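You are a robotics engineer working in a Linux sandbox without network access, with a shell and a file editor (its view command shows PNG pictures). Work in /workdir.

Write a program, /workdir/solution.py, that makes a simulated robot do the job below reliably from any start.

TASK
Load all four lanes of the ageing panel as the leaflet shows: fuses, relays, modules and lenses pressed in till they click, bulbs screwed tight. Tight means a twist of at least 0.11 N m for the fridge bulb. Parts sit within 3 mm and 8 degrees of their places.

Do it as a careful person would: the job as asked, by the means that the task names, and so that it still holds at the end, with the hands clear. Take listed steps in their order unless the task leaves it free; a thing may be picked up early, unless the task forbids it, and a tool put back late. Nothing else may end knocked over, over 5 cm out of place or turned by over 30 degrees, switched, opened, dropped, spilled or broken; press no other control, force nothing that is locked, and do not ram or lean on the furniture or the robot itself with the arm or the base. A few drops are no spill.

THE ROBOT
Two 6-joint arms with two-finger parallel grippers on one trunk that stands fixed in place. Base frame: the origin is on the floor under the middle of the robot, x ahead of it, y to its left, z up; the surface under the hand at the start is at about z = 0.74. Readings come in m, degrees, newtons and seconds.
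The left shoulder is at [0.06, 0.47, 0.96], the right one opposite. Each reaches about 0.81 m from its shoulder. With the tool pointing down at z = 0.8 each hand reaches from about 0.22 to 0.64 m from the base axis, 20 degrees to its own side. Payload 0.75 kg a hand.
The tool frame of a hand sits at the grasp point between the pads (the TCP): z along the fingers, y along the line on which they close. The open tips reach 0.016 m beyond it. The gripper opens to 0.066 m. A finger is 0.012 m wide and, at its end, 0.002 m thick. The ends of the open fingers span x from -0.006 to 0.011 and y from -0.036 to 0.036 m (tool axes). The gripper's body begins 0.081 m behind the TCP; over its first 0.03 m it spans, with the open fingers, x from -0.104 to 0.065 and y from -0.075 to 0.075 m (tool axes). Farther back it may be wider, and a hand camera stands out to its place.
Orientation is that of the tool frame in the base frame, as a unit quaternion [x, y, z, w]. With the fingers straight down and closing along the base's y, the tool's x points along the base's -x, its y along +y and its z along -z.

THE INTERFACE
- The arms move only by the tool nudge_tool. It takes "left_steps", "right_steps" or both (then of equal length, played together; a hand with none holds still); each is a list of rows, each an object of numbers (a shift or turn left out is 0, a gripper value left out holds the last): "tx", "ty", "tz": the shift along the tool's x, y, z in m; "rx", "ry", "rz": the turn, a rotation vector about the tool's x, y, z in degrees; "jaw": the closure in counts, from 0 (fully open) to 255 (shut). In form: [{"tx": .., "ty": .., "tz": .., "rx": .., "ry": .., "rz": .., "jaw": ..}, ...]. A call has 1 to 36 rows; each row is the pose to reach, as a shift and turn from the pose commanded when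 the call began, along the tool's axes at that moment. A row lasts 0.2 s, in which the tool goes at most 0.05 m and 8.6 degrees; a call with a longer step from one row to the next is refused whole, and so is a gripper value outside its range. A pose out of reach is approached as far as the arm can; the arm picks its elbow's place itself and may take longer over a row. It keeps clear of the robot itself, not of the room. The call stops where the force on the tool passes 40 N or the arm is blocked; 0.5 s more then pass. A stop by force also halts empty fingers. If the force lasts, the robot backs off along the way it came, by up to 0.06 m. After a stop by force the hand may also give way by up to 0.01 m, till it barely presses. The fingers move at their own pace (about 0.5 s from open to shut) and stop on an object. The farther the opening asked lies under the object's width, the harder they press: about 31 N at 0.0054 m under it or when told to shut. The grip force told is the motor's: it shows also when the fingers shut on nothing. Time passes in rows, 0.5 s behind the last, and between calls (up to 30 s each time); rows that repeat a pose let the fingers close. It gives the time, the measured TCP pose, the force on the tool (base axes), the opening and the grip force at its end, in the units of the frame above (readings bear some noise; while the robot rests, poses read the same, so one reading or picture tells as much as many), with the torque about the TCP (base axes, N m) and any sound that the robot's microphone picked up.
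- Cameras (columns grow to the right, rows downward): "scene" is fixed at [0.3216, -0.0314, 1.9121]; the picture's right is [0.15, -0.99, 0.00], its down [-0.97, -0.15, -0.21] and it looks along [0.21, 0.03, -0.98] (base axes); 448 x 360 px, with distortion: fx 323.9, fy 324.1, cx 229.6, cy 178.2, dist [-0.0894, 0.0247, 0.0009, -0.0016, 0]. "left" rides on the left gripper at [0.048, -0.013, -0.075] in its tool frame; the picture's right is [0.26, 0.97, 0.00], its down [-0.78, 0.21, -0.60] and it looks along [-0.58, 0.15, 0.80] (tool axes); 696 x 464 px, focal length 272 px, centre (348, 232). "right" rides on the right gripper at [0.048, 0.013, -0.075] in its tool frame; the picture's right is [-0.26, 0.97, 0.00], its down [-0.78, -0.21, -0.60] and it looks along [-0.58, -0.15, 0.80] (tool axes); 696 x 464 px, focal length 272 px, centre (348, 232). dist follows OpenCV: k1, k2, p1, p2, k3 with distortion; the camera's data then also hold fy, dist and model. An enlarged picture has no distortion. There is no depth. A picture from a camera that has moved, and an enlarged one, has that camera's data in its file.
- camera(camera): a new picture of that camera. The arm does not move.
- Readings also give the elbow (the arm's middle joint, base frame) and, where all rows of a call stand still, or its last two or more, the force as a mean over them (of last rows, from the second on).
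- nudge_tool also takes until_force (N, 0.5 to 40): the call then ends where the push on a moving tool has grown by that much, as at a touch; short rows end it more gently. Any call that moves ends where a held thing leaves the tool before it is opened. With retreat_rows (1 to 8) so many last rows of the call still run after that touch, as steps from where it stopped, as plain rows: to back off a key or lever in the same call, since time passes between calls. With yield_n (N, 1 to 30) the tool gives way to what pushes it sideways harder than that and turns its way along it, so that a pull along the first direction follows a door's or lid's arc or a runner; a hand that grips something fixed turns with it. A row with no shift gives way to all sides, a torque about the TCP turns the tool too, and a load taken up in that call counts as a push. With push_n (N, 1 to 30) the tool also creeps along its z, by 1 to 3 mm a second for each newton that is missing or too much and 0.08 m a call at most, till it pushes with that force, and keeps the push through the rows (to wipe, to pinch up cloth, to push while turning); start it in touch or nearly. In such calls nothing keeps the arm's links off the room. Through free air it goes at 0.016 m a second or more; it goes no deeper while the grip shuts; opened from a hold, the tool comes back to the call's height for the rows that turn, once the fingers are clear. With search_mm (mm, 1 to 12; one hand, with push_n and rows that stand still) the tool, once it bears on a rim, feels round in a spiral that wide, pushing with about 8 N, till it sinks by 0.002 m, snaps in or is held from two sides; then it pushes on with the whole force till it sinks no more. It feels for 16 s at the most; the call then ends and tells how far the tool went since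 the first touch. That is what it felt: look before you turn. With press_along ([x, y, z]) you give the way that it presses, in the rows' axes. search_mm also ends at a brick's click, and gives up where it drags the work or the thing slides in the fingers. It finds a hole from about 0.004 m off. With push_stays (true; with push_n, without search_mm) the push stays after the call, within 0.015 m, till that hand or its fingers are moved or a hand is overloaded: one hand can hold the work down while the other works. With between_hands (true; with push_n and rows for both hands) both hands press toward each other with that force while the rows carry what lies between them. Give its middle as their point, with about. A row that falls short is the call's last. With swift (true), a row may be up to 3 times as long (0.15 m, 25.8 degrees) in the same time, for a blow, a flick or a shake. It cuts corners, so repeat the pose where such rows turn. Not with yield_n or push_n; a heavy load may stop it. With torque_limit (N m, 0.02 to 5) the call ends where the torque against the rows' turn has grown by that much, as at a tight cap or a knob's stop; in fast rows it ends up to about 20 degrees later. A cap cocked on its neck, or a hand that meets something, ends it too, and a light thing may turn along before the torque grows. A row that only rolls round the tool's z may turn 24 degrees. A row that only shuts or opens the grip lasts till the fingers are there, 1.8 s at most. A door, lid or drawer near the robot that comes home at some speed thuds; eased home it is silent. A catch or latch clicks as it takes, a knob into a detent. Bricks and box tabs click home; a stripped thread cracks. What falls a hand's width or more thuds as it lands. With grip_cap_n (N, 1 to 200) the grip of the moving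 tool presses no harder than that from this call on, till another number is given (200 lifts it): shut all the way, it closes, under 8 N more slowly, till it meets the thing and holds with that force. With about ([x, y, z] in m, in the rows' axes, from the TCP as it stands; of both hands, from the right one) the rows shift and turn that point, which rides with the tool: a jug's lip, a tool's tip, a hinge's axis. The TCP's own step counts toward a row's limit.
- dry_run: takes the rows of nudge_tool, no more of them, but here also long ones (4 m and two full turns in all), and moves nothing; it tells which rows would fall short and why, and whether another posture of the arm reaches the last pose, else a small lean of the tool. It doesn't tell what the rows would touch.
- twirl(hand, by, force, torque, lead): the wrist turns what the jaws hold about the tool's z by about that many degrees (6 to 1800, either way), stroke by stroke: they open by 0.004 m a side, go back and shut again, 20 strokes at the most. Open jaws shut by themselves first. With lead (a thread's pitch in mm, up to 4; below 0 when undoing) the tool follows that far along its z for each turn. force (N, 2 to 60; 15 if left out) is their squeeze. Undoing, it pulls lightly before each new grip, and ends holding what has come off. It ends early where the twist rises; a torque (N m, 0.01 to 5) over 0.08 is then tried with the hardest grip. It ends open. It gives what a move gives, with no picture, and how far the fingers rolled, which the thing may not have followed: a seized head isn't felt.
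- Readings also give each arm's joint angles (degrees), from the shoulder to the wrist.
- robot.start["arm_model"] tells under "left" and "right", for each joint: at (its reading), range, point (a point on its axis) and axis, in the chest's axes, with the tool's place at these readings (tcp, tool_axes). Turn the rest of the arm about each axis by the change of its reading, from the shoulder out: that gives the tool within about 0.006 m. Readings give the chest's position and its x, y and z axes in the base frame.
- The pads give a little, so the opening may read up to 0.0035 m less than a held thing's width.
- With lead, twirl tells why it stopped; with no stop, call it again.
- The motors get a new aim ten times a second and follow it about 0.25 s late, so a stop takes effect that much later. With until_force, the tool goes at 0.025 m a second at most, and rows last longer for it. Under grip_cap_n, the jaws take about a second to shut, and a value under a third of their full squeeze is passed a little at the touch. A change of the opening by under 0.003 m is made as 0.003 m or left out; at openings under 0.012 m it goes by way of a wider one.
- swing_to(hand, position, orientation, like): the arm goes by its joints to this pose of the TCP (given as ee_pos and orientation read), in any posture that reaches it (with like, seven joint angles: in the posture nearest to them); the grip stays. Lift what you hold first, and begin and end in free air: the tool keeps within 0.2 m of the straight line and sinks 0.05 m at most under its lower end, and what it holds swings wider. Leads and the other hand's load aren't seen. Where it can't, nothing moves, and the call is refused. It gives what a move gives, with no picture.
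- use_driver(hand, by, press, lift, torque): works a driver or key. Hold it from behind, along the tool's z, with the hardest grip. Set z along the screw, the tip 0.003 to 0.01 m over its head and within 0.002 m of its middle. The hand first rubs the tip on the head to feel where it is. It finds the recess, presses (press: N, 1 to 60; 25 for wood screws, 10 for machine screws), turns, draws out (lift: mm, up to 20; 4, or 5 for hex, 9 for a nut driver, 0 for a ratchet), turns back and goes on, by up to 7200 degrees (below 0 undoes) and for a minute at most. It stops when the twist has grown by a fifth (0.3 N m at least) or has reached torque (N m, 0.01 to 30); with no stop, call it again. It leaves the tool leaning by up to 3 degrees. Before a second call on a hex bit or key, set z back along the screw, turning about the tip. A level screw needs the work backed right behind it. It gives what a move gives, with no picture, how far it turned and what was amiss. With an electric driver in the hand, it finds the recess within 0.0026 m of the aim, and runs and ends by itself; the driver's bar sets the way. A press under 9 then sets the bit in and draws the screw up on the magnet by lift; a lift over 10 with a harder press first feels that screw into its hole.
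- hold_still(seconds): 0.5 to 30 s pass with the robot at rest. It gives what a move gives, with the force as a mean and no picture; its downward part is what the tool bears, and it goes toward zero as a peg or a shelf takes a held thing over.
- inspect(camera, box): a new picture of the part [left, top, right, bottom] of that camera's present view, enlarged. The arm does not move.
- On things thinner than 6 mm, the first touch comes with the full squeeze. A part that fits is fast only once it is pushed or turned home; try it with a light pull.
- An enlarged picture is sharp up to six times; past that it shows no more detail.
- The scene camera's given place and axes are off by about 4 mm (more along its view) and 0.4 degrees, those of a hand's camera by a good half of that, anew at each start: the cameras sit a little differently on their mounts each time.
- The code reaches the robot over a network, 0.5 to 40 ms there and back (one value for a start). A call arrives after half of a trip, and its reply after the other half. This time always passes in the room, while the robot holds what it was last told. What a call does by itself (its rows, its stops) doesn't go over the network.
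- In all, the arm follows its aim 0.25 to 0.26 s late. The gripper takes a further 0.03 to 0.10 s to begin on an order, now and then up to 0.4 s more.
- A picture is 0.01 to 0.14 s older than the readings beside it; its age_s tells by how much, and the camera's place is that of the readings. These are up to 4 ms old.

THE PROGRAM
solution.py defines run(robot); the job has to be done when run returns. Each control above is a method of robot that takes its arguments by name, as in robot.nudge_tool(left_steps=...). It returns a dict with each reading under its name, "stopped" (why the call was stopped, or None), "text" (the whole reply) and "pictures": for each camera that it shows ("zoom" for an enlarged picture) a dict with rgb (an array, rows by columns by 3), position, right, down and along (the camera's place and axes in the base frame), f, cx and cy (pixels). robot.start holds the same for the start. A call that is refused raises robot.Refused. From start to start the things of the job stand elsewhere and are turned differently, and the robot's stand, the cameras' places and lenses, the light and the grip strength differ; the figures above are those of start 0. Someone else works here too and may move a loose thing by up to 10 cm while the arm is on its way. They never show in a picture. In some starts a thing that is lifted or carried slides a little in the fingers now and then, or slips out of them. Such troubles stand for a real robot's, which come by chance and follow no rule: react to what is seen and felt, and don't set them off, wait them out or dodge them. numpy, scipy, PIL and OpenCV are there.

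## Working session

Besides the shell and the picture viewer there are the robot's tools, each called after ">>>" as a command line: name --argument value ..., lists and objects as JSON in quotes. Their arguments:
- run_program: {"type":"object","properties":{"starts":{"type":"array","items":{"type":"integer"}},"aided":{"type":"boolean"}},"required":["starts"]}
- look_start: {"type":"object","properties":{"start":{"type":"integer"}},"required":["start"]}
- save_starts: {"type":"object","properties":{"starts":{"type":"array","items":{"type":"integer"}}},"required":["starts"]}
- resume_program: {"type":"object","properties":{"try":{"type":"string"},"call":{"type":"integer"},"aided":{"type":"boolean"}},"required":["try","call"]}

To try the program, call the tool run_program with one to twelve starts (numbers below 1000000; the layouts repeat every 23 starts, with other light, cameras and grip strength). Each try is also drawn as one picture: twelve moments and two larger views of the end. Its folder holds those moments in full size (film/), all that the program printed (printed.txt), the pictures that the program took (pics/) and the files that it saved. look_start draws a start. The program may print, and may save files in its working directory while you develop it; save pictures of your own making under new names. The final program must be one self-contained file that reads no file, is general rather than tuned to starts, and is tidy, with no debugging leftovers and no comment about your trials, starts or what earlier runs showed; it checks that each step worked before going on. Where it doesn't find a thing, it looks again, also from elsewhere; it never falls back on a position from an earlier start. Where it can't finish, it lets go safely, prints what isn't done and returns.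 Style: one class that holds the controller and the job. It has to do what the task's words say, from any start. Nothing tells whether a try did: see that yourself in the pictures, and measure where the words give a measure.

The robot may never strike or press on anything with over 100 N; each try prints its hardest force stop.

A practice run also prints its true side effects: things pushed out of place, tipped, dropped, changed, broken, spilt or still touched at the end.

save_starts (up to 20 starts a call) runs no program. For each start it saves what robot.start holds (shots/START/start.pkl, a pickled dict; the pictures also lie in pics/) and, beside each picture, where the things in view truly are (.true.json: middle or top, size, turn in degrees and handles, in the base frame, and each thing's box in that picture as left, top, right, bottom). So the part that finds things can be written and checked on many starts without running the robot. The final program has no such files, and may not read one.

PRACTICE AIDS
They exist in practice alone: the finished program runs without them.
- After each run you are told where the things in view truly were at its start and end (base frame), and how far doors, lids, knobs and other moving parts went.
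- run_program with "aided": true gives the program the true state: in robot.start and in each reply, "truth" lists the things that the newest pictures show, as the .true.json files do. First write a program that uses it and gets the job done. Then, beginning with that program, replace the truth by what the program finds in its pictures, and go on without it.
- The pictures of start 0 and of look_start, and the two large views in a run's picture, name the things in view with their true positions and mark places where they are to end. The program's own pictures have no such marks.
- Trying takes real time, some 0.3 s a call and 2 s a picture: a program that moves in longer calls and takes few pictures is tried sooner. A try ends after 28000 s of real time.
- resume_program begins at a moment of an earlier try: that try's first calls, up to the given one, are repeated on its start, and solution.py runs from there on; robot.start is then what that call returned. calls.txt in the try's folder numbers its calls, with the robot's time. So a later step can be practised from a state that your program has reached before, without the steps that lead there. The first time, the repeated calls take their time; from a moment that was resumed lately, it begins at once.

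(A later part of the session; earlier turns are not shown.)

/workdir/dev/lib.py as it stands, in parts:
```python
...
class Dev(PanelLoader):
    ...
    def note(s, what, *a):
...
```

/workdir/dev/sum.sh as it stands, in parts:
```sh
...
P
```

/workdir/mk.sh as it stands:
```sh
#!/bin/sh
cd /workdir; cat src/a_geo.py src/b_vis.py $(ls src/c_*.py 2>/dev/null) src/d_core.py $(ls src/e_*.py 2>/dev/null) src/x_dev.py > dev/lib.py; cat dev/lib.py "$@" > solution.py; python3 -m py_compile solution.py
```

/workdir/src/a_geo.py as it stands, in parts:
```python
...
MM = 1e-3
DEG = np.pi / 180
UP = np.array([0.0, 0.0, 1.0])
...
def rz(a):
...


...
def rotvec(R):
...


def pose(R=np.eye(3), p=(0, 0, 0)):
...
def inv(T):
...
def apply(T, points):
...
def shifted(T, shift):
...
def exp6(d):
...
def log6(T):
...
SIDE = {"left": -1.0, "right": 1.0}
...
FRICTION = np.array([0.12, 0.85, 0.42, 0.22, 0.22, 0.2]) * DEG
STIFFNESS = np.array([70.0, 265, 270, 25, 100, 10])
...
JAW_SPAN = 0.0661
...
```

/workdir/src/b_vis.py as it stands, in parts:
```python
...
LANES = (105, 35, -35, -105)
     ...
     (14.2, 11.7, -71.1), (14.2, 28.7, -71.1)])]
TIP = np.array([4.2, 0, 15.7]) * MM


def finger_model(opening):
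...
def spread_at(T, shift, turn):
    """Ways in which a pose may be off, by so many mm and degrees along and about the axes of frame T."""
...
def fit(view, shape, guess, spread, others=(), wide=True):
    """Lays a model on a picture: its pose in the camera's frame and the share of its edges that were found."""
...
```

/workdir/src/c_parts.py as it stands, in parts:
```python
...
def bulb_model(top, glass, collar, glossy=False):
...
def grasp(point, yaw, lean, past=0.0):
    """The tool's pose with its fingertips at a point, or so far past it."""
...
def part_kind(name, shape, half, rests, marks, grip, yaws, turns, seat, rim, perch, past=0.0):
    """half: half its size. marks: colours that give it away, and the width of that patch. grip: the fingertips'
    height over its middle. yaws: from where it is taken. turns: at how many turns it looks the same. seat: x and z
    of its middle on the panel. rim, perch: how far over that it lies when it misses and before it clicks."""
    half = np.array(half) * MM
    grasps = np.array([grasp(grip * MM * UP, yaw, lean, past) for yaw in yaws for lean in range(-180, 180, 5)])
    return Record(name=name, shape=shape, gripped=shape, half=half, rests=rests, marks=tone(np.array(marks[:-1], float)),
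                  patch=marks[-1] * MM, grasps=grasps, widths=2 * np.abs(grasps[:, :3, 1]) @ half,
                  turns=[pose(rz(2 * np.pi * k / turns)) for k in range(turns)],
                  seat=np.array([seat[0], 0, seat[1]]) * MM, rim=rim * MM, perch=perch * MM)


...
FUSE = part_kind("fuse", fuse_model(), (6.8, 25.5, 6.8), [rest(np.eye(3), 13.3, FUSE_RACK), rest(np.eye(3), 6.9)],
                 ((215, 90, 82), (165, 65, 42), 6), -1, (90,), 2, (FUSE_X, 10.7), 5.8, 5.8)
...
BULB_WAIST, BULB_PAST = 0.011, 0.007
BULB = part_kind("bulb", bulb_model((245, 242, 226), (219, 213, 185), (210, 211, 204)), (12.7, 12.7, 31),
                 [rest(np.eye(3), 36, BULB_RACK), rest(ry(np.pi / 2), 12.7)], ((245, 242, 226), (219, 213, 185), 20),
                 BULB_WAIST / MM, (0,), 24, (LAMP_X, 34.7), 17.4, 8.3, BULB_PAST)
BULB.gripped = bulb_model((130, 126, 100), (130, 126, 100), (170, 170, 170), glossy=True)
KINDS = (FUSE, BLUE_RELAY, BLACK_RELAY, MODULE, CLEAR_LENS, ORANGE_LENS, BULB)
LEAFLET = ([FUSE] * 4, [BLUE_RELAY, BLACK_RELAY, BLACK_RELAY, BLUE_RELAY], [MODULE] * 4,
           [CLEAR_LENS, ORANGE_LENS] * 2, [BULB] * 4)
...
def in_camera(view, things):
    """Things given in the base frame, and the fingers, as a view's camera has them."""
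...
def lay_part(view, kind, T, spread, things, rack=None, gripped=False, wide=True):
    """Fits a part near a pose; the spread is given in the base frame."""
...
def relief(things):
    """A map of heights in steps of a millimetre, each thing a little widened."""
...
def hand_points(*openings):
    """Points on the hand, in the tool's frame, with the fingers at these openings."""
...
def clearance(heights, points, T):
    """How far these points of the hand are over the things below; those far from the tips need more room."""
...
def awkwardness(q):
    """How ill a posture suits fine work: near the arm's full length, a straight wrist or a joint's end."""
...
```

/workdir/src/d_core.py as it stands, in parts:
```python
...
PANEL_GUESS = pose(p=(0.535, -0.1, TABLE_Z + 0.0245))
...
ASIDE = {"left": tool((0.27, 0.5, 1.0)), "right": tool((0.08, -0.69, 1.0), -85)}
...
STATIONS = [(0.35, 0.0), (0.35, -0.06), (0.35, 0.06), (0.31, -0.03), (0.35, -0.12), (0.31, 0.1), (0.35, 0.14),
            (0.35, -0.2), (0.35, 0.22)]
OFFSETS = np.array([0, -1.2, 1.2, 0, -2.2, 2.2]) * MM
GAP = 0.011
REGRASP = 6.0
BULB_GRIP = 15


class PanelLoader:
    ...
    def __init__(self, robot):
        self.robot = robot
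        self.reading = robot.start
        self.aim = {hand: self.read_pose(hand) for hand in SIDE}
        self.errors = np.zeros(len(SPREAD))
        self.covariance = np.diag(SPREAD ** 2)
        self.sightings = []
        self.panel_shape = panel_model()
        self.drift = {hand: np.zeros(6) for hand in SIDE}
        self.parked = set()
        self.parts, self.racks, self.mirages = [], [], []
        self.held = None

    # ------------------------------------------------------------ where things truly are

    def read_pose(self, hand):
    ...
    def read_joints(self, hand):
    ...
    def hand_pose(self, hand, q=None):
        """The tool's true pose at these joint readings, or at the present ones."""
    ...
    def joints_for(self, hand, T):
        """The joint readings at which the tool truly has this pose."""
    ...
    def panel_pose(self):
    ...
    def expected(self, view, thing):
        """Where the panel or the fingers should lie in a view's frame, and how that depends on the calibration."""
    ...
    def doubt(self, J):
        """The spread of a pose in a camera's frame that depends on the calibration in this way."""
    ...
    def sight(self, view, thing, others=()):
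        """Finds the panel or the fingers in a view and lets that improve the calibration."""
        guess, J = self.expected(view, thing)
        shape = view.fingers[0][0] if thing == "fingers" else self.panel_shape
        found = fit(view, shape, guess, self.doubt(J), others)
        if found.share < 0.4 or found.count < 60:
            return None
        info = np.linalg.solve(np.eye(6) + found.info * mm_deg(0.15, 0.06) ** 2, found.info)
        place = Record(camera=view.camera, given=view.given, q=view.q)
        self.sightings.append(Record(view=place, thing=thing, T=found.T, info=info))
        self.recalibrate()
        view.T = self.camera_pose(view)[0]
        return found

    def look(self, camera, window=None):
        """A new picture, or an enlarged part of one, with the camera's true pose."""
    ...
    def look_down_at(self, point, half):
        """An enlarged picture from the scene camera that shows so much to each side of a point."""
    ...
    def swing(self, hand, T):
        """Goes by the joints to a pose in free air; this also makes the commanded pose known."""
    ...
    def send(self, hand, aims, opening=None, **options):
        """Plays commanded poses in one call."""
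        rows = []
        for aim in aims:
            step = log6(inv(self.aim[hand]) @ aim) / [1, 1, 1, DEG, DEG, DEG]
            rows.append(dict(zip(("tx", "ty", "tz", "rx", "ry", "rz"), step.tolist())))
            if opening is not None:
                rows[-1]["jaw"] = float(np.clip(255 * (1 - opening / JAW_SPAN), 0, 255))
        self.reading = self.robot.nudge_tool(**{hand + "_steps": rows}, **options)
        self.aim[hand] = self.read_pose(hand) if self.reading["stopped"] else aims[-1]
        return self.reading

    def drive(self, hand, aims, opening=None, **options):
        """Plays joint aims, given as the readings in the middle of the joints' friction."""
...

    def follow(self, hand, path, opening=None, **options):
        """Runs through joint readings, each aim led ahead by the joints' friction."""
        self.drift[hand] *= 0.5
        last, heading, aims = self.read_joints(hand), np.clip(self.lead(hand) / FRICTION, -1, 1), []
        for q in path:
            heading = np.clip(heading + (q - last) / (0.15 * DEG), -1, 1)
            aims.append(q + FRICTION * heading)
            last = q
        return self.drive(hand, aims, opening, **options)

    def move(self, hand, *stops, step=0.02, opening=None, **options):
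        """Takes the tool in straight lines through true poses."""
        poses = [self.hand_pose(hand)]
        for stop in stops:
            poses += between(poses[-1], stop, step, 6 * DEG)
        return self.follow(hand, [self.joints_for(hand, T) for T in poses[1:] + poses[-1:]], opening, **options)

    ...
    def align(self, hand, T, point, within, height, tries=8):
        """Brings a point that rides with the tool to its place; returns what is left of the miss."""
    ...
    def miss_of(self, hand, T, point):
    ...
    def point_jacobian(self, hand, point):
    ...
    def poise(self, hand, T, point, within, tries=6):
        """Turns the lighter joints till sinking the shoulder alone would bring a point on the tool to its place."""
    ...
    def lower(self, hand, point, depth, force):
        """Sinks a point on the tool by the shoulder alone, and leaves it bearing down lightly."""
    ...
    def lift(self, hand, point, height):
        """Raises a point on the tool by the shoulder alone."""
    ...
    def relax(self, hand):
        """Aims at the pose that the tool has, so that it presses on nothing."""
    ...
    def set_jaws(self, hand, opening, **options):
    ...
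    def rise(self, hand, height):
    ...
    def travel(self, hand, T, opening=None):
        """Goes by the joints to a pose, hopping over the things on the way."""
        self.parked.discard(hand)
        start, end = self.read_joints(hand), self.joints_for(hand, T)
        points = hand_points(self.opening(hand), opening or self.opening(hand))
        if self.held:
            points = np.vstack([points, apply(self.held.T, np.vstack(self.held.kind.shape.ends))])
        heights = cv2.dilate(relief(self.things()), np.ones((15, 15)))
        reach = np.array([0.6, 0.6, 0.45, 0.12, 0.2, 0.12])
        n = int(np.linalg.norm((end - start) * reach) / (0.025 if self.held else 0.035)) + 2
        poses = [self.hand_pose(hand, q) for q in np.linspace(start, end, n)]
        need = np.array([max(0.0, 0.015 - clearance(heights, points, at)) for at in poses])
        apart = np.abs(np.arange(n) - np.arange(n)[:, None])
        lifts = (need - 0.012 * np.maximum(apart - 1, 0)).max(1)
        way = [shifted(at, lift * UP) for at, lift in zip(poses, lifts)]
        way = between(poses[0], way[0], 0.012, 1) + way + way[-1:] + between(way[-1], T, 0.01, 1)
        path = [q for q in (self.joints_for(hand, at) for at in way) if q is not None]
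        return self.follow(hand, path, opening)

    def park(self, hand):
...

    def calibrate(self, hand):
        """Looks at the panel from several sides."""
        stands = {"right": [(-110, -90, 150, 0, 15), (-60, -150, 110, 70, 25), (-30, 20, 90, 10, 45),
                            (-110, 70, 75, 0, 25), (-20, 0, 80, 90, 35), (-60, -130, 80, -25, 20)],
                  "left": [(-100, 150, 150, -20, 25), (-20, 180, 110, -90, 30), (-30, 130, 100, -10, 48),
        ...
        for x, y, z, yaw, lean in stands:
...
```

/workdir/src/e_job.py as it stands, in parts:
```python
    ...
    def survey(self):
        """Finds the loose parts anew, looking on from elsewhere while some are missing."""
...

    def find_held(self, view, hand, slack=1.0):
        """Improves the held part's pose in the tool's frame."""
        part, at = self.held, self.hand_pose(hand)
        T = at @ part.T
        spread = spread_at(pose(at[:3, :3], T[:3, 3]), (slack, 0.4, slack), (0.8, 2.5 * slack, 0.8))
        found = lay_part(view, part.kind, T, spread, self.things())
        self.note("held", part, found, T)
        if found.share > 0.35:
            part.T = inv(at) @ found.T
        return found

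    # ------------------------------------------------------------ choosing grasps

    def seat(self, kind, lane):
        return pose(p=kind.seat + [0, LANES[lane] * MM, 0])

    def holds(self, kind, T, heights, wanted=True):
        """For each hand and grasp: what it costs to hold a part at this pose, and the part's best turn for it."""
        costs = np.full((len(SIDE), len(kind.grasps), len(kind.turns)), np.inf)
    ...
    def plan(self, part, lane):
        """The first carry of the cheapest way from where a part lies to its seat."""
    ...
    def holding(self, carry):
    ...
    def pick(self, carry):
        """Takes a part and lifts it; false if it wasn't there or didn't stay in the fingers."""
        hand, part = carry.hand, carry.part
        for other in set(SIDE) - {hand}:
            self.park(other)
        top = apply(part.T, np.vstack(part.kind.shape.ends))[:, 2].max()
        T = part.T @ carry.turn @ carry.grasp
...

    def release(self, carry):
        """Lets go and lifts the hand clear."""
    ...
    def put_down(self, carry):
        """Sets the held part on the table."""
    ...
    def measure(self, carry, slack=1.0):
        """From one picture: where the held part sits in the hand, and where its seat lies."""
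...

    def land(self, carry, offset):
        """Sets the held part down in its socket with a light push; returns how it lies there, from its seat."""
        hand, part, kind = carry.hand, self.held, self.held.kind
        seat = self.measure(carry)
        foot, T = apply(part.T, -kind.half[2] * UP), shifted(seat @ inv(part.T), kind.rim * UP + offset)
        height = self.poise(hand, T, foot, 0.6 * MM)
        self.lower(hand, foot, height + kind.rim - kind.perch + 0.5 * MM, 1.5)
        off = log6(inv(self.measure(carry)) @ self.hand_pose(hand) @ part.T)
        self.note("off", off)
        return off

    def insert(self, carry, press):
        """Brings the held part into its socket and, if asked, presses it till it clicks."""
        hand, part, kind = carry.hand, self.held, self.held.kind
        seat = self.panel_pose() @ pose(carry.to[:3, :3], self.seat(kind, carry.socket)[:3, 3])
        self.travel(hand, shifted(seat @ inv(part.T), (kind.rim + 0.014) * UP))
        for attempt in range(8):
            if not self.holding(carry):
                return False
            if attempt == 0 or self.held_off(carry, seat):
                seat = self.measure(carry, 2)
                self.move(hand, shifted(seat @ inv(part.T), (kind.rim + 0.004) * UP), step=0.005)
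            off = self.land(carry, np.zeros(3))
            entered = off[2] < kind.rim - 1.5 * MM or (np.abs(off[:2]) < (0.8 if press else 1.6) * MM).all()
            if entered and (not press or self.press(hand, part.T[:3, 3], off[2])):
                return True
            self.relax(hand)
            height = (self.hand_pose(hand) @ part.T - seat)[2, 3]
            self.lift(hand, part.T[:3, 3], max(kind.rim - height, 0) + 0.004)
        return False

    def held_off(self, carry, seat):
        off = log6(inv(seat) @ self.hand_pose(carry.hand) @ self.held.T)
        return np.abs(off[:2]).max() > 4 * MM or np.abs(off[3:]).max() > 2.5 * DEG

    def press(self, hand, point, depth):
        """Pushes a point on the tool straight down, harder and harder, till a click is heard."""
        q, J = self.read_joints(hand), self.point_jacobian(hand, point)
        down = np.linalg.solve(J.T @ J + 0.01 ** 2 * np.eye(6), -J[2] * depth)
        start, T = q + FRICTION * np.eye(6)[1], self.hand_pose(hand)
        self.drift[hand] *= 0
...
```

```bash
cd /workdir && python3 - <<'E'
s=open('src/d_core.py').read()
s=s.replace('''OFFSETS = np.array([0, -1.2, 1.2, 0, -2.2, 2.2]) * MM
''','''DITHER = np.array([(0, 0), (-0.7, 0), (0.7, 0), (0, 0.7), (0, -0.7), (-1.3, 0), (1.3, 0), (0, 1.3), (0, -1.3)]) * MM
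''')
s=s.replace('''BULB_GRIP = 15
''','''BULB_GRIP, BULB_OPENING, BULB_PITCH, BULB_TWIST = 20, 0.04, 0.0028, 0.15
''')
s=s.replace('''        self.held = None

''','''        self.held = None
        self.clicks = 0

''',1)
s=s.replace('''        self.sightings.append(Record(view=place, thing=thing, T=found.T, info=info))
''','''        self.sightings.append(Record(view=place, thing=thing, T=found.T, info=info))
        del self.sightings[22:-60]
''')
s=s.replace('''        self.aim[hand] = self.read_pose(hand) if self.reading["stopped"] else aims[-1]
''','''        self.aim[hand] = self.read_pose(hand) if self.reading["stopped"] else aims[-1]
        self.clicks += "snap" in self.reading["text"] or "click" in self.reading["text"]
''')
s=s.replace('''    def follow(self, hand, path, opening=None, **options):
        """Runs through joint readings, each aim led ahead by the joints' friction."""''','''    def follow(self, hand, poses, opening=None, **options):
        """Runs through those of the true poses that are in reach, each joint's aim led ahead by its friction."""''')
s=s.replace('''        for q in path:
            heading = np.clip(heading + (q - last) / (0.15 * DEG), -1, 1)
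            aims.append(q + FRICTION * heading)
            last = q
''','''        for q in (self.joints_for(hand, T) for T in poses):
            if q is not None:
                heading = np.clip(heading + (q - last) / (0.15 * DEG), -1, 1)
                aims.append(q + FRICTION * heading)
                last = q
''')
s=s.replace('''        return self.follow(hand, [self.joints_for(hand, T) for T in poses[1:] + poses[-1:]], opening, **options)''','''        return self.follow(hand, poses[1:] + poses[-1:], opening, **options)''')
s=s.replace('''        path = [q for q in (self.joints_for(hand, at) for at in way) if q is not None]
        return self.follow(hand, path, opening)''','''        return self.follow(hand, way, opening)''')
open('src/d_core.py','w').write(s)

s=open('src/e_job.py').read()
a=s.index('    def find_held'); b=s.index('    # ------------------------------------------------------------ choosing grasps')
s=s[:a]+'''    def find_held(self, view, hand, slack=1.0):
        """Improves the held part's pose in the tool's frame; looks farther if it seems to have slid."""
        part, at, things = self.held, self.hand_pose(hand), self.things()
        T = at @ part.T
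        spread = spread_at(pose(at[:3, :3], T[:3, 3]), (slack, 0.4, slack), (0.8, 2.5 * slack, 0.8))
        found = lay_part(view, part.kind, T, spread, things, gripped=True)
        if found.share < part.kind.usual:
            spread = spread_at(pose(at[:3, :3], T[:3, 3]), (3, 0.4, 3), (0.8, 7, 0.8))
            wider = [lay_part(view, part.kind, exp6(spread[:, [0, 2, 4]] @ mix) @ T, spread, things, gripped=True)
                     for mix in np.vstack([np.zeros(3), 1.5 * np.eye(3), -1.5 * np.eye(3)])]
            best = max(wider, key=lambda other: other.share)
            found = best if best.share > found.share + 0.08 else found
        self.note("held", part, found, T)
        if found.share > 0.35:
            part.T = inv(at) @ found.T
        return found

'''+s[b:]
a=s.index('    def land(')
s=s[:a]+'''    def land(self, carry, offset):
        """Sets the held part down in its socket with a light push; returns how it lies there, from its seat."""
        hand, part, kind = carry.hand, self.held, self.held.kind
        seat = self.measure(carry)
        foot, T = apply(part.T, -kind.half[2] * UP), shifted(seat @ inv(part.T), np.r_[offset, kind.rim])
        if kind is BULB:
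            self.lower(hand, foot, self.poise(hand, shifted(T, -3 * MM * UP), foot, MM), 0)
            self.move(hand, shifted(T, (kind.perch - kind.rim - MM) * UP), step=0.002)
        else:
            self.lower(hand, foot, self.poise(hand, T, foot, 0.6 * MM) + kind.rim - kind.perch + 0.5 * MM, 1.5)
        seat = self.measure(carry)
        T = self.hand_pose(hand) @ part.T
        off = np.r_[(T - seat)[:3, 3], rotvec(T[:3, :3] @ seat[:3, :3].T)]
        self.note("off", off)
        return off

    def insert(self, carry, press):
        """Brings the held part into its socket; if asked, it also pushes it in, which mostly makes it click."""
        hand, part, kind = carry.hand, self.held, self.held.kind
        seat, blocked = self.panel_pose() @ pose(carry.to[:3, :3], self.seat(kind, carry.socket)[:3, 3]), 0
        self.travel(hand, shifted(seat @ inv(part.T), (kind.rim + 0.014) * UP))
        for attempt in range(14):
            if not self.holding(carry):
                return False
            if attempt == 0 or self.held_off(carry, seat):
                seat = self.measure(carry, 2)
                self.move(hand, shifted(seat @ inv(part.T), (kind.rim + 0.004) * UP), step=0.005)
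            offset = DITHER[blocked % len(DITHER)]
            off = self.land(carry, offset)
            sunk, miss = kind.rim - off[2], np.abs(off[:2] - offset).max()
            if kind is BULB:
                if sunk > 5 * MM:
                    return True
                blocked += 1
            elif not press:
                if miss < 1.6 * MM:
                    return True
            elif sunk > 1.5 * MM or miss < (0.8 if kind is FUSE else 1.1) * MM:
                clicks = self.clicks
                sunk += self.press(hand, part.T[:3, 3], off[2], (12,))
                if self.clicks == clicks and (sunk > 1.3 * MM or kind is FUSE):
                    sunk += self.press(hand, part.T[:3, 3], kind.rim - sunk, IN_GRIP)
                if self.clicks > clicks or sunk > 1.3 * MM and kind is not FUSE:
                    return True
                blocked += 1
            self.relax(hand)
            height = (self.hand_pose(hand) @ part.T - seat)[2, 3]
            self.lift(hand, part.T[:3, 3], max(kind.rim - height, 0) + 0.004)
        return False

    def held_off(self, carry, seat):
        off = log6(inv(seat) @ self.hand_pose(carry.hand) @ self.held.T)
        return np.abs(off[:2]).max() > 4 * MM or np.abs(off[3:]).max() > 2.5 * DEG

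    def press(self, hand, point, depth, forces):
        """Pushes a point on the tool straight down, force by force, till a click is heard; returns how far it sank."""
        q, J = self.read_joints(hand), self.point_jacobian(hand, point)
        down = np.linalg.solve(J.T @ J + 0.01 ** 2 * np.eye(6), -J[2] * depth)
        start, T, clicks = q + FRICTION * np.eye(6)[1], self.hand_pose(hand), self.clicks
        self.drift[hand] *= 0
        for force in forces:
            ramp = np.linspace(force - 8, force, 5)
            aims = [start + down * min(f / 12, 1) - J[2] * f / STIFFNESS for f in ramp]
            stopped = self.drive(hand, aims + aims[-1:])["stopped"]
            self.note("pressed", force, -self.miss_of(hand, T, point))
            if stopped or self.clicks > clicks:
                break
        return self.miss_of(hand, T, point)[2]

    def press_top(self, hand, part, height):
        """Presses with the fingertips on a part that lies so far over its seat."""
        self.set_jaws(hand, 0.004)
        now, top = self.hand_pose(hand), part.T[:3, 3] + part.kind.half[2] * UP
        corner = min(TIP_CORNERS, key=lambda p: apply(now, p)[2])
        T = shifted(now, top - apply(now, corner))
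        self.move(hand, shifted(T, 0.005 * UP), step=0.005)
        self.lower(hand, corner, self.poise(hand, T, corner, 1.2 * MM) + MM, 2)
        self.press(hand, corner, height, (12, 20, 27, 33))
        self.relax(hand)
        self.move(hand, shifted(T, 0.02 * UP), step=0.008)
        self.set_jaws(hand, BULB_OPENING)

    def seated(self, hand, part):
        """Looks how a part that was let go lies in its socket; returns its offset from its seat, if it is seen."""
        view = self.look(hand)
        found = self.sight(view, "panel", in_camera(view, self.things()[1:]))
        seat = (view.T @ found.T if found else self.panel_pose()) @ self.seat(part.kind, part.socket)
        seat = min((seat @ turn for turn in part.kind.turns), key=lambda T: np.abs(T - part.T)[:3, :3].sum())
        spread = spread_at(seat, (0.5, 0.5, 2), (3, 3, 1))
        guesses = [shifted(seat, height * UP) for height in (0, part.kind.perch)]
        found = max((lay_part(view, part.kind, T, spread, self.things(but=part)) for T in guesses),
                    key=lambda found: found.share)
        self.note("home", part, found, seat)
        if found.share < 0.35:
            return None
        part.T = found.T
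        return log6(inv(seat) @ found.T)

    def press_home(self, hand, part, clicked):
        """Sees to it that a part in its socket has clicked and lies in its seat."""
        for attempt in range(4):
            off, clicks = self.seated(hand, part), self.clicks
            if off is None:
                return clicked
            if off[2] < 2.2 * MM and np.linalg.norm(off[3:]) < 6 * DEG and (clicked or attempt > 1 and off[2] < MM):
                return True
            if attempt == 3 or np.abs(off[:2]).max() > 3 * MM:
                return False
            self.press_top(hand, part, max(off[2], 2 * MM))
            clicked |= self.clicks > clicks

    # ------------------------------------------------------------ bulbs

    def stroke(self, part):
        """The hand and lean that turn a bulb farthest at a time, and the yaws that the hand goes through."""
        heights, points = relief(self.things(but=part)), hand_points(2 * BULB.half[1], BULB_OPENING)
        waist, options = apply(self.panel_pose(), self.seat(BULB, part.socket)[:3, 3]) + BULB_WAIST * UP, []
        for hand in SIDE:
            for lean in range(25, 60, 5):
                arc = []
                for yaw in range(120, -95, -5):
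                    T = grasp(waist, yaw, lean, BULB_PAST)
                    cost = awkwardness(self.joints_for(hand, T))
                    arc = arc[-18:] + [(yaw, cost)] if cost < 3.2 and clearance(heights, points, T) > 3 * MM else []
                    if len(arc) > 3:
                        yaws, costs = np.transpose(arc)
                        options.append(Record(worth=len(arc) - costs.mean() - lean / 20, hand=hand, lean=lean, yaws=yaws))
        return max(options, key=lambda option: option.worth, default=None)

    def bulb_height(self, hand, part):
        """Looks how far the bulb between the open fingers stands over its seat."""
        view, things = self.look(hand), self.things(but=part)
        guess, J = self.expected(view, "panel")
        panel = fit(view, self.panel_shape, guess, self.doubt(J), in_camera(view, self.things()[1:]), wide=False)
        if panel.share > 0.4:
            view.T = self.panel_pose() @ inv(panel.T)
        found = lay_part(view, BULB, part.T, spread_at(part.T, (0.05, 0.05, 1), 0), things, gripped=True, wide=False)
        seat = self.panel_pose() @ self.seat(BULB, part.socket)
        height = np.clip((found.T - seat)[2, 3], -MM, BULB.perch + 2 * MM)
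        part.T = shifted(seat, height * UP)
        self.note("bulb", round(height * 1e3, 2), round(found.share, 2), round(panel.share, 2))
        return height

    def twist(self, hand, point):
        """The torque on the tool about the vertical through a point, with the joints' friction in it."""
        lever = self.hand_pose(hand)[:3, 3] - point
        return (self.reading[hand + "_moment"] + np.cross(lever, self.reading[hand + "_force"]))[2]

    def screw(self, part):
        """Turns a bulb in, stroke by stroke, till it sinks no more and the fingers slip on it under the twist."""
        stroke = self.stroke(part)
        if stroke is None:
            return False
        hand, span = stroke.hand, stroke.yaws[0] - stroke.yaws[-1]
        self.note("stroke", hand, stroke.lean, stroke.yaws[[0, -1]])
        self.park_other(hand)

        def at(yaw):
            return grasp(part.T[:3, 3] + BULB_WAIST * UP, yaw, stroke.lean, BULB_PAST)

        part.T = shifted(self.panel_pose() @ self.seat(BULB, part.socket), BULB.perch * UP)
        self.travel(hand, shifted(at(stroke.yaws[0]), 0.035 * UP), BULB_OPENING)
        self.move(hand, at(stroke.yaws[0]), step=0.008)
        grip, running, tight = BULB_GRIP, [], 0
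        for count in range(int(2000 / span)):
            if count:
                self.follow(hand, [at(yaw) for yaw in stroke.yaws[::-1]] + [at(stroke.yaws[0])])
            self.align(hand, at(stroke.yaws[0]), TIP, 1.5 * MM, 2.5 * MM, tries=3)
            height = self.bulb_height(hand, part)
            self.set_jaws(hand, 0, grip_cap_n=grip)
            axis, start = pose(p=part.T[:3, 3]), self.hand_pose(hand)
            way = [shifted(axis @ pose(rz(-turn * DEG)) @ inv(axis) @ start, -(MM + BULB_PITCH * turn / 360) * UP)
                   for turn in stroke.yaws[0] - stroke.yaws]
            self.follow(hand, way + way[-1:])
            twist = self.twist(hand, axis[:3, 3])
            self.note("twist", round(twist, 2), grip, self.miss_of(hand, way[-1], TIP))
            self.set_jaws(hand, BULB_OPENING)
            if height > 1.5 * MM or not running:
                running.append(twist)
            elif twist - np.median(running) > BULB_TWIST:
                tight += 1
            elif height < 0.3 * MM:
                grip += 2
            if tight == 2:
                break
        self.rise(hand, 0.04)
        return tight == 2

    # ------------------------------------------------------------ the job

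    def drop(self, carry):
        """Gives up a carry: opens the hand, lifts it and looks where everything is."""
        if self.held:
            self.release(carry)
        self.set_jaws(carry.hand, min(carry.width + GAP, JAW_SPAN))
        self.rise(carry.hand, 0.04)
        self.survey()

    def install(self, kind, lane):
        """Gets one part into its seat."""
        for _ in range(8):
            loose = [part for part in self.parts if part.kind is kind and not part.home]
            loose.sort(key=lambda part: (part.socket is None, np.linalg.norm(part.T[:2, 3] - STATIONS[0])))
            carry = next(filter(None, (self.plan(part, lane) for part in loose)), None)
            self.note("plan", carry)
            if carry is None:
                return False
            part, clicks = carry.part, self.clicks
            if not self.pick(carry):
                self.note("TROUBLE", "pick")
                self.drop(carry)
            elif carry.socket is None:
                if not self.put_down(carry):
                    self.note("TROUBLE", "put down")
                    self.drop(carry)
            elif not self.insert(carry, carry.socket == lane):
                self.note("TROUBLE", "insert")
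                self.drop(carry)
            else:
                self.release(carry)
                part.socket = carry.socket
                if part.socket == lane:
                    part.home = self.screw(part) if kind is BULB else self.press_home(carry.hand, part, self.clicks > clicks)
                    if part.home:
                        return True
                    self.note("TROUBLE", "home")
                    if kind is BULB:
                        return False
        return False

    def prepare(self):
        for hand in SIDE:
            self.swing(hand, ASIDE[hand])
            self.parked.add(hand)
        self.sight(self.look_down_at(PANEL_GUESS[:3, 3], 0.19), "panel")
        for hand in SIDE:
            self.calibrate(hand)
            self.swing(hand, ASIDE[hand])
        self.survey()

    def load(self):
        self.prepare()
        for step in LEAFLET:
            for lane in reversed(range(len(LANES))):
                self.note("=====", step[lane].name, lane)
                if not self.install(step[lane], lane):
                    print("Not done:", step[lane].name, "in lane", lane + 1)
        for hand in SIDE:
            self.park(hand)
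'''
s=s.replace('''        for other in set(SIDE) - {hand}:
            self.park(other)
''','''        self.park_other(hand)
''')
open('src/e_job.py','w').write(s)
s=open('src/d_core.py').read()
s=s.replace('''    def calibrate(self, hand):''','''    def park_other(self, hand):
        self.park("left" if hand == "right" else "right")

    def calibrate(self, hand):''')
s=s.replace("GAP = 0.011\n","GAP = 0.011\nIN_GRIP = (20,)\n")
open('src/d_core.py','w').write(s)
s=open('src/b_vis.py').read() 
s=open('src/a_geo.py').read()
s=s.replace("TIP = np.array([4.2, 0, 15.7]) * MM\n","TIP = np.array([4.2, 0, 15.7]) * MM\nTIP_CORNERS = np.array([(-0.7, 0, 15.2), (9, 0, 16.3)]) * MM\n") if 'TIP = np' in s else s
open('src/a_geo.py','w').write(s)
s=open('src/b_vis.py').read()
s=s.replace("TIP = np.array([4.2, 0, 15.7]) * MM\n","TIP = np.array([4.2, 0, 15.7]) * MM\nTIP_CORNERS = np.array([(-0.7, 0, 15.2), (9, 0, 16.3)]) * MM\n")
open('src/b_vis.py','w').write(s)
s=open('src/c_parts.py').read()
s=s.replace("gripped=shape, half=half","gripped=shape, usual=0.45, half=half")
s=s.replace("BULB.gripped = bulb_model((130, 126, 100), (130, 126, 100), (170, 170, 170), glossy=True)\n","BULB.gripped = bulb_model((130, 126, 100), (130, 126, 100), (170, 170, 170), glossy=True)\nBULB.usual = 0.7\n")
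open('src/c_parts.py','w').write(s)
E
cat > dev/full.py <<'E'
def go(d):
    d.load()
E
./mk.sh dev/full.py; grep -n TIP_CORNERS src/*.py
```

```text
src/b_vis.py:86:TIP_CORNERS = np.array([(-0.7, 0, 15.2), (9, 0, 16.3)]) * MM
src/e_job.py:288:        corner = min(TIP_CORNERS, key=lambda p: apply(now, p)[2])
```

>>> run_program --starts '[0,1,2,3]' --aided true

```text
start 0: the program ran to its end; ended at 13373 s after 7490 calls; force stops 2, the hardest at 40 N; side effects: none; picture: runs/035_start0/film.png
truly, at the start (base frame, m): banded fuse middle [0.544, 0.303, 0.753], turned 12.0 degrees; banded fuse middle [0.556, 0.247, 0.753], turned 12.0 degrees; banded fuse middle [0.567, 0.192, 0.753], turned 12.0 degrees; banded fuse middle [0.579, 0.133, 0.753], turned 12.0 degrees; blue relay middle [0.349, 0.263, 0.758], turned -117.0 degrees; black relay middle [0.361, 0.069, 0.758], turned -86.0 degrees; black relay middle [0.352, 0.02, 0.758], turned -123.0 degrees; blue relay middle [0.471, 0.199, 0.758], turned -109.0 degrees; chip module middle [0.446, -0.334, 0.746], turned -121.0 degrees; chip module middle [0.511, -0.371, 0.746], turned -100.0 degrees; chip module middle [0.393, -0.405, 0.746], turned -88.0 degrees; chip module middle [0.421, -0.515, 0.746], turned -80.0 degrees; clear lens middle [0.584, -0.338, 0.751], turned -86.0 degrees; orange lens middle [0.683, -0.37, 0.751], turned -106.0 degrees; clear lens middle [0.587, -0.444, 0.751], turned -91.0 degrees; orange lens middle [0.662, -0.528, 0.751], turned -76.0 degrees
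truly, at the end (base frame, m): banded fuse middle [0.521, 0.006, 0.775], turned -90.0 degrees; banded fuse middle [0.652, -0.272, 0.747], turned -87.0 degrees; banded fuse middle [0.539, -0.209, 0.771], turned -92.0 degrees; banded fuse middle [0.521, -0.208, 0.778], turned -90.0 degrees; blue relay middle [0.349, 0.263, 0.758], turned -117.0 degrees; black relay middle [0.361, 0.069, 0.758], turned -86.0 degrees; black relay middle [0.381, 0.014, 0.758], turned -131.0 degrees; blue relay middle [0.348, -0.058, 0.758], turned -60.0 degrees; chip module middle [0.444, -0.336, 0.746], turned -123.0 degrees; chip module middle [0.531, -0.364, 0.746], turned -101.0 degrees; chip module middle [0.393, -0.405, 0.746], turned -88.0 degrees; chip module middle [0.421, -0.515, 0.746], turned -80.0 degrees; clear lens middle [0.585, -0.283, 0.751], turned -83.0 degrees; orange lens middle [0.683, -0.37, 0.751], turned -106.0 degrees; clear lens middle [0.587, -0.444, 0.751], turned -91.0 degrees; orange lens middle [0.662, -0.528, 0.751], turned -76.0 degrees
Not done: fuse in lane 4
Not done: fuse in lane 3
Not done: fuse in lane 2
Not done: blue relay in lane 4
Not done: black relay in lane 3
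Not done: black relay in lane 2
Not done: blue relay in lane 1
Not done: module in lane 4
Not done: module in lane 3
Not done: module in lane 2
Not done: module in lane 1
Not done: orange lens in lane 4
Not done: clear lens in lane 3
Not done: orange lens in lane 2
Not done: clear lens in lane 1
Not done: bulb in lane 4
Not done: bulb in lane 3
Not done: bulb in lane 2

start 1: the program ran to its end; ended at 3764 s after 2255 calls; force stops 1, the hardest at 40 N; side effects: none; picture: runs/035_start1/film.png
truly, at the start (base frame, m): banded fuse middle [0.542, 0.314, 0.753], turned 12.0 degrees; banded fuse middle [0.554, 0.257, 0.753], turned 12.0 degrees; banded fuse middle [0.565, 0.202, 0.753], turned 12.0 degrees; banded fuse middle [0.578, 0.143, 0.753], turned 12.0 degrees; blue relay middle [0.44, 0.195, 0.758], turned -71.0 degrees; black relay middle [0.379, 0.057, 0.758], turned -88.0 degrees; black relay middle [0.423, 0.144, 0.758], turned -70.0 degrees; blue relay middle [0.384, 0.225, 0.758], turned -90.0 degrees; chip module middle [0.375, -0.322, 0.746], turned -53.0 degrees; chip module middle [0.394, -0.396, 0.746], turned -94.0 degrees; chip module middle [0.511, -0.327, 0.746], turned -92.0 degrees; chip module middle [0.407, -0.548, 0.746], turned -56.0 degrees; clear lens middle [0.594, -0.306, 0.751], turned -98.0 degrees; orange lens middle [0.716, -0.414, 0.751], turned -96.0 degrees; clear lens middle [0.594, -0.392, 0.751], turned -121.0 degrees; orange lens middle [0.629, -0.469, 0.751], turned -70.0 degrees
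truly, at the end (base frame, m): banded fuse middle [0.521, 0.006, 0.775], turned -90.0 degrees; banded fuse middle [0.521, -0.065, 0.775], turned -90.0 degrees; banded fuse middle [0.521, -0.135, 0.775], turned -90.0 degrees; banded fuse middle [0.521, -0.206, 0.775], turned -90.0 degrees; blue relay middle [0.563, -0.205, 0.782], turned -89.0 degrees; black relay middle [0.563, -0.135, 0.783], turned -89.0 degrees; black relay middle [0.563, -0.065, 0.782], turned -91.0 degrees; blue relay middle [0.563, 0.006, 0.783], turned -89.0 degrees; chip module middle [0.469, -0.065, 0.771], turned -90.0 degrees; chip module middle [0.469, -0.135, 0.771], turned -90.0 degrees; chip module middle [0.469, 0.005, 0.771], turned -91.0 degrees; clear lens middle [0.469, -0.135, 0.775], turned -89.0 degrees; orange lens middle [0.472, -0.034, 0.782], turned -87.0 degrees; clear lens middle [0.472, 0.003, 0.789], turned 91.0 degrees; orange lens middle [0.469, -0.205, 0.776], turned -91.0 degrees; fridge bulb middle [0.658, 0.292, 0.776], turned -95.0 degrees
Not done: orange lens in lane 2
Not done: clear lens in lane 1
Not done: bulb in lane 4
Not done: bulb in lane 3
Not done: bulb in lane 2
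Not done: bulb in lane 1

start 2: the program ran to its end; ended at 12131 s after 6733 calls; force stops 0; side effects: none; picture: runs/035_start2/film.png
truly, at the start (base frame, m): banded fuse middle [0.538, 0.327, 0.753], turned 3.0 degrees; banded fuse middle [0.542, 0.269, 0.753], turned 3.0 degrees; banded fuse middle [0.545, 0.213, 0.753], turned 3.0 degrees; banded fuse middle [0.549, 0.153, 0.753], turned 3.0 degrees; blue relay middle [0.393, 0.329, 0.758], turned -84.0 degrees; black relay middle [0.402, 0.157, 0.758], turned -88.0 degrees; black relay middle [0.447, 0.096, 0.758], turned -69.0 degrees; blue relay middle [0.473, 0.194, 0.758], turned -103.0 degrees; chip module middle [0.504, -0.331, 0.746], turned -111.0 degrees; chip module middle [0.435, -0.288, 0.746], turned -109.0 degrees; chip module middle [0.457, -0.389, 0.746], turned -103.0 degrees; chip module middle [0.499, -0.514, 0.746], turned -124.0 degrees; clear lens middle [0.631, -0.289, 0.751], turned -73.0 degrees; orange lens middle [0.703, -0.359, 0.751], turned -107.0 degrees; clear lens middle [0.572, -0.413, 0.751], turned -68.0 degrees; orange lens middle [0.723, -0.481, 0.751], turned -101.0 degrees
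truly, at the end (base frame, m): banded fuse middle [0.538, 0.326, 0.753], turned 3.0 degrees; banded fuse middle [0.521, 0.005, 0.775], turned -90.0 degrees; banded fuse middle [0.468, -0.319, 0.747], turned -91.0 degrees; banded fuse middle [0.52, -0.213, 0.778], turned -92.0 degrees; blue relay middle [0.563, 0.005, 0.782], turned -90.0 degrees; black relay middle [0.307, 0.094, 0.754], turned 153.0 degrees; black relay middle [0.586, -0.383, 0.751], turned 162.0 degrees; blue relay middle [0.372, -0.011, 0.751], turned -103.0 degrees; chip module middle [0.504, -0.331, 0.746], turned -111.0 degrees; chip module middle [0.435, -0.288, 0.746], turned -109.0 degrees; chip module middle [0.457, -0.389, 0.746], turned -103.0 degrees; chip module middle [0.499, -0.514, 0.746], turned -124.0 degrees; clear lens middle [0.645, -0.288, 0.751], turned -76.0 degrees; orange lens middle [0.703, -0.359, 0.751], turned -107.0 degrees; clear lens middle [0.576, -0.429, 0.751], turned -76.0 degrees; orange lens middle [0.723, -0.481, 0.751], turned -101.0 degrees
Not done: fuse in lane 4
Not done: fuse in lane 3
Not done: fuse in lane 2
Not done: blue relay in lane 4
Not done: black relay in lane 3
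Not done: black relay in lane 2
Not done: module in lane 4
Not done: module in lane 3
Not done: module in lane 2
Not done: module in lane 1
Not done: orange lens in lane 4
Not done: clear lens in lane 3
Not done: orange lens in lane 2
Not done: clear lens in lane 1
Not done: bulb in lane 4
Not done: bulb in lane 3
Not done: bulb in lane 2

start 3: the program ran to its end; ended at 4584 s after 3449 calls; force stops 1, the hardest at 45 N; side effects: none; picture: runs/035_start3/film.png
truly, at the start (base frame, m): banded fuse middle [0.543, 0.304, 0.753], turned 7.0 degrees; banded fuse middle [0.55, 0.247, 0.753], turned 7.0 degrees; banded fuse middle [0.557, 0.191, 0.753], turned 7.0 degrees; banded fuse middle [0.564, 0.131, 0.753], turned 7.0 degrees; blue relay middle [0.398, 0.282, 0.758], turned -78.0 degrees; black relay middle [0.372, 0.081, 0.758], turned -88.0 degrees; black relay middle [0.468, 0.095, 0.758], turned -92.0 degrees; blue relay middle [0.486, 0.158, 0.758], turned -60.0 degrees; chip module middle [0.506, -0.333, 0.746], turned -73.0 degrees; chip module middle [0.435, -0.415, 0.746], turned -92.0 degrees; chip module middle [0.512, -0.42, 0.746], turned -66.0 degrees; chip module middle [0.391, -0.471, 0.746], turned -60.0 degrees; clear lens middle [0.596, -0.341, 0.751], turned -86.0 degrees; orange lens middle [0.683, -0.355, 0.751], turned -71.0 degrees; clear lens middle [0.657, -0.43, 0.751], turned -79.0 degrees; orange lens middle [0.576, -0.488, 0.751], turned -61.0 degrees
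truly, at the end (base frame, m): banded fuse middle [0.536, -0.203, 0.784], turned -90.0 degrees; banded fuse middle [0.521, -0.135, 0.775], turned 90.0 degrees; banded fuse middle [0.521, -0.207, 0.778], turned -90.0 degrees; blue relay middle [0.563, 0.005, 0.782], turned -89.0 degrees; black relay middle [0.563, -0.135, 0.782], turned -89.0 degrees; black relay middle [0.563, -0.066, 0.783], turned -90.0 degrees; blue relay middle [0.563, -0.205, 0.783], turned -89.0 degrees; chip module middle [0.489, -0.103, 0.77], turned -93.0 degrees; chip module middle [0.481, -0.072, 0.778], turned -121.0 degrees; chip module middle [0.469, -0.135, 0.771], turned -90.0 degrees; clear lens middle [0.48, -0.112, 0.789], turned -94.0 degrees; orange lens middle [0.469, -0.206, 0.775], turned -90.0 degrees; clear lens middle [0.497, -0.131, 0.8], turned -129.0 degrees; orange lens middle [0.48, -0.173, 0.782], turned -102.0 degrees; fridge bulb middle [0.679, -0.258, 0.755], turned -178.0 degrees; fridge bulb middle [0.7, -0.308, 0.753], turned -16.0 degrees
Not done: fuse in lane 4
Not done: fuse in lane 2
Not done: fuse in lane 1
Not done: module in lane 3
Not done: module in lane 2
Not done: module in lane 1
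Not done: orange lens in lane 4
Not done: clear lens in lane 3
Not done: orange lens in lane 2
Not done: clear lens in lane 1
Not done: bulb in lane 4
Not done: bulb in lane 3
Not done: bulb in lane 2
Not done: bulb in lane 1
```

```bash
cd /workdir && for s in 0 1 2 3; do echo "== $s"; grep -c TROUBLE runs/035_start$s/dev.txt; grep -hE 'stopped|heard' runs/035_start$s/dev.txt | sed 's/.* w [0-9.]* [0-9.]* //' | sed 's/row [0-9]*/row N/' | cut -c1-160 | sort | uniq -c | sort -rn | head -8; done; dev/sum.sh runs/035_start0 | sed -n 1,70p
```

```text
== 0
138
      1 the right forearm leant on something, up to 46 N / hardest press of base, trunk or arm so far: 46 N / stops so far: 5 / stopped in row N (right hand): the arm w
      1 the right forearm leant on something, up to 41 N / hardest press of base, trunk or arm so far: 41 N / stops so far: 2 / stopped in row N (right hand): the arm w
      1 the right forearm leant on something, up to 35 N / hardest press of base, trunk or arm so far: 46 N / stops so far: 6 / stopped in row N (right hand): the arm w
      1 the right forearm leant on something, up to 33 N / hardest press of base, trunk or arm so far: 41 N / stops so far: 4 / stopped in row N (right hand): the arm w
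      1 the right forearm leant on something, up to 20 N / hardest press of base, trunk or arm so far: 41 N / stops so far: 3 / stopped in row N (right hand): the arm w
      1 right hand out of reach, approached as far as the arm can: row N (row 5: joint 2 at its end (1 is at the shoulder); short by 0.003 m and 6.0 degrees) / the righ
      1 heard: thud / hardest press of base, trunk or arm so far: 46 N / stops so far: 6
      1 heard: snap / hardest press of base, trunk or arm so far: 46 N / stops so far: 6
== 1
35
     13 heard: snap
      1 stops so far: 1, the hardest at 40 N / stopped in row N (right hand): the force on the tool passed its limit at 40 N (the readings are from after the stop); the
== 2
122
      2 heard: snap
      1 stopped in row N (left hand): the held thing left the tool; the commanded pose is now the measured one
      1 heard: thud
== 3
17
      4 heard: snap / stops so far: 1, the hardest at 45 N
      3 heard: snap
      1 heard: snap / stops so far: 1, the hardest at 45 N / stopped in row N (right hand): the force on the tool passed its limit at 45 N (the readings are from after 
      1 heard: pop / stops so far: 1, the hardest at 45 N
 fuse 3
 PLAN fuse left cost 13.9 from [0.577 0.131 0.753] yaw 12 lean 40 to 0 [0.518 0.003 0.781] yaw -90 lean 40
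#56 find fuse 0.80 0.42 [0.89 -0.98 0.84 0. 0. 0.21] at [577.7 130.1 754.1] [([0.579, 0.133, 0.753], 12.0, 9)]
#61 al 2 [-0.16 1.15 -2.59 0. -> [0.47 -0.77 0.04 0.54 -0.74 -0.68]
#70 al 2 [-0.9 -1.22 4.86 -0. -> [-0.36 -0.38 4.66 -0.25 -0.17 0.08]
#70 off [0.14 -0.45 6.21 -0.61 0.02 -0.73]
#74 PLAN fuse right cost 4.2 from [0.519 0.003 0.781] yaw 89 lean 40 to 3 [0.518 -0.207 0.775] yaw 90 lean 40
#76 find fuse 0.74 0.27 [-0.31 0.37 0.7 0.28 0.83 1.29] at [518.6 2.9 782. ] [([0.521, 0.005, 0.781], -90.0, 11)]
#80 al 1 [0.47 0.44 -3.47 0.0 -> [-0.58 0.47 -0.05 0.03 0.15 0.09]
#89 al 2 [1.24 -0.46 2.66 -0. -> [0.18 0.69 1.57 0.17 0.05 -0.38]
#89 off [0.21 -0.45 6.02 -0.13 -0.03 0.46]
#91 pressed 12 [0.15 -0.02 -3.1 -0.52 -0.42 0.71]
#92 pressed 20 [0.14 -0.26 -2.54 -1.11 -0.68 0.79]
#94 held fuse 0.65 -0.08 [0.25 0.9 1.13 -3.42 -0.11 -0.45] at [518.2 -207.5 776.8] [([0.521, -0.207, 0.778], -90.0, 12)]
#100 al 4 [-2.52 0.09 -3.74 5. -> [0.63 -0.4 10.43 1.69 -0.97 0. ]
#100 held fuse 0.74 -0.08 [-0.03 0.35 -0.29 -1.53 -0.06 0.3 ] at [517.9 -207.1 781.1] [([0.521, -0.207, 0.782], -91.0, 11)]
#100 off [0.16 0.28 6.4 -3.18 0.64 0.13]
#109 al 2 [0.92 0.94 2.83 0.39 -> [0.3 -0.08 2.77 0.58 0.25 -0.01]
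#109 off [0.3 -0.39 5.99 -0.56 -0.76 0.56]
#115 al 1 [-0.95 0.63 2.79 0.6 -> [-0.6 0.48 3.61 0.59 0.72 -0.8 ]
#115 off [0.39 -0.72 5.66 -0.56 -0.89 0.89]
#121 al 1 [-1.35 0.58 0.11 0.7 -> [-0.25 0.24 2.88 0.42 0.29 -0.55]
#121 off [0.54 -0.31 5.38 -0.01 -0.52 1.41]
#130 al 4 [-1.39 0.46 -0.18 0. -> [-0.45 0.95 3.26 0.37 -0.26 -0.24]
#130 off [-1.12 -1.83 3.92 -0.72 0.43 0.22]
#132 pressed 12 [0.33 0.05 -0.35 -0.16 -0.14 -0.06]
#133 pressed 20 [0.11 -0.07 -0.2 -0.43 0.03 0.19]
#139 al 2 [0.49 1.64 2.74 1.02 -> [0.61 0.02 4.7 0.38 -0.38 0.01]
#139 off [0.37 -0.24 5.72 -0.49 -0. 0.41]
#141 pressed 12 [0.4 0.23 -1.99 -0.44 -0.36 0.73]
#142 pressed 20 [-0.17 -0.33 -1.19 -0.87 -0.28 0.77]
#144 held fuse 0.62 -0.07 [0.09 0.34 0.25 -1.2 -0.04 -0.65] at [517.9 -207.4 777.8] [([0.521, -0.207, 0.778], -90.0, 12)]
#150 al 4 [-1.49 0.72 -2.81 3. -> [-0.81 -0.59 13.92 0.61 -0.81 -0.26]
#150 held fuse 0.71 -0.07 [-0.1 -0.19 -0.1 -1.19 0.17 0.43] at [517.8 -206.7 781.2] [([0.521, -0.206, 0.781], -90.0, 10)]
#150 off [0.21 0.82 6.19 -1.94 1.04 0.69]
#152 pressed 12 [0.35 -0.02 -3.65 -0.59 -0.46 0.51]
#153 pressed 20 [0.17 -0.03 -0.49 -0.79 0.04 0.2 ]
#157 held fuse 0.69 -0.07 [0.05 0.28 -0.27 -1.3 -0.02 0.36] at [517.9 -206.8 779.8] [([0.521, -0.207, 0.78], -90.0, 12)]
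#162 al 3 [-0.85 -1.06 -1.06 1 -> [0.27 -0.37 4.59 0.59 -0.77 0.03]
#162 off [0.07 -0.16 6.31 -0.98 0.39 0.28]
#164 pressed 12 [0.64 -0.39 -2.43 -0.55 -0.64 0.69]
#165 pressed 20 [0.13 0.02 -0.26 -0.69 0.01 0.45]
#167 held fuse 0.60 -0.07 [0.14 0.43 0.1 1.36 -0.09 -0.03] at [517.9 -207.4 778.9] [([0.521, -0.208, 0.779], -90.0, 12)]
#172 al 1 [0.57 1.06 2.63 0.49 -> [0.1 0.24 2.45 0.7 -0.27 0.07]
#172 off [0.35 -0.82 5.82 -0.67 -0.73 0.75]
#181 al 4 [-1.85 0.94 0.38 0.8 -> [0.49 -0.74 5.8 0.43 -0.48 -0.14]
#181 off [0.34 -0.28 5.92 -0.57 -0.54 0.62]
#188 al 2 [-1.75 0.41 0.49 0.7 -> [-0.27 0.11 1.44 0.55 -0.15 -0.73]
#188 off [0.05 -1.2 5.8 -0.73 0.06 0.25]
#195 al 2 [-1.17 1.6 0.87 0.76 -> [0.29 -0.3 2.17 0.79 -0.43 -0.47]
#195 off [0.07 -0.89 5.99 -0.82 -0.02 0.1 ]
#202 al 2 [-1.56 1.12 0.26 1.1 -> [-0.22 0.4 2.46 0.84 -0.7 -0.36]
#202 off [0.27 -0.68 5.78 -0.62 0.19 0.44]
#205 TROUBLE insert
#245 PLAN fuse left cost 13.9 from [0.564 0.189 0.753] yaw 12 lean 40 to 0 [0.518 0.002 0.781] yaw -90 lean 40
#246 find fuse 0.83 0.38 [1.24 -0.84 0.68 0. 0. -0.1 ] at [565.5 188.2 754. ] [([0.567, 0.192, 0.753], 12.0, 9)]
#251 al 2 [-0.25 1.82 -2.48 0. -> [0.11 -0.36 -0.34 0.69 -0.53 -0.54]
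#259 al 1 [0.62 0.23 3.04 0.12 -> [-0.16 0. 2.42 0.08 -0.09 0.1 ]
#259 off [0.5 0.05 6.71 0.07 -0.02 0.18]
#263 PLAN fuse right cost 4.1 from [0.518 0.003 0.782] yaw 90 lean 40 to 3 [0.518 -0.208 0.775] yaw 90 lean 40
#265 find fuse 0.70 0.26 [0.38 1.01 1.23 0.11 1. 0.4 ] at [518.7 3.6 782.8] [([0.521, 0.006, 0.782], -90.0, 7)]
#273 al 5 [-0.32 0.62 -4.45 0. -> [0.12 0.42 0.13 0.25 0.04 0.42]
#276 held fuse 0.55 0.07 [0.39 1.97 -0.77 0.59 -0.05 0.66] at [518.3 -205.2 793.9] [([0.521, -0.205, 0.795], -90.0, 7), ([0.521, -0.208, 0.781], -90.0, 11)]
#282 al 2 [-1.55 -0.93 11.52 0 -> [-0.34 0.57 12.04 0.33 -0.5 -0.23]
#282 held fuse 0.60 -0.07 [-0.1 -0.2 0.21 -1.08 0.02 -0.16] at [524.6 -206.8 791. ] [([0.527, -0.206, 0.792], -92.0, 9), ([0.521, -0.208, 0.78], -90.0, 5)]
#282 off [6.79 0.73 16.61 -0.29 -0.66 -0.58]
#292 al 3 [-3.03 0.74 10.94 -0 -> [-0.58 0.45 11.66 -0.01 -0.15 -0.16]
#292 held fuse 0.62 -0.09 [-0.13 -0.55 0.33 -1.54 0.03 -0.44] at [524.7 -206.6 791.2] [([0.527, -0.206, 0.792], -92.0, 9), ([0.521, -0.208, 0.78], -90.0, 5)]
#292 off [6.9 0.71 16.61 -0.48 -0.82 -0.99]
#297 held fuse 0.63 -0.08 [-0.12 -0.37 0.11 -1.1 -0.1 -0.14] at [524.1 -207.8 791.8] [([0.527, -0.206, 0.792], -91.0, 8), ([0.521, -0.208, 0.78], -90.0, 5)]
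```

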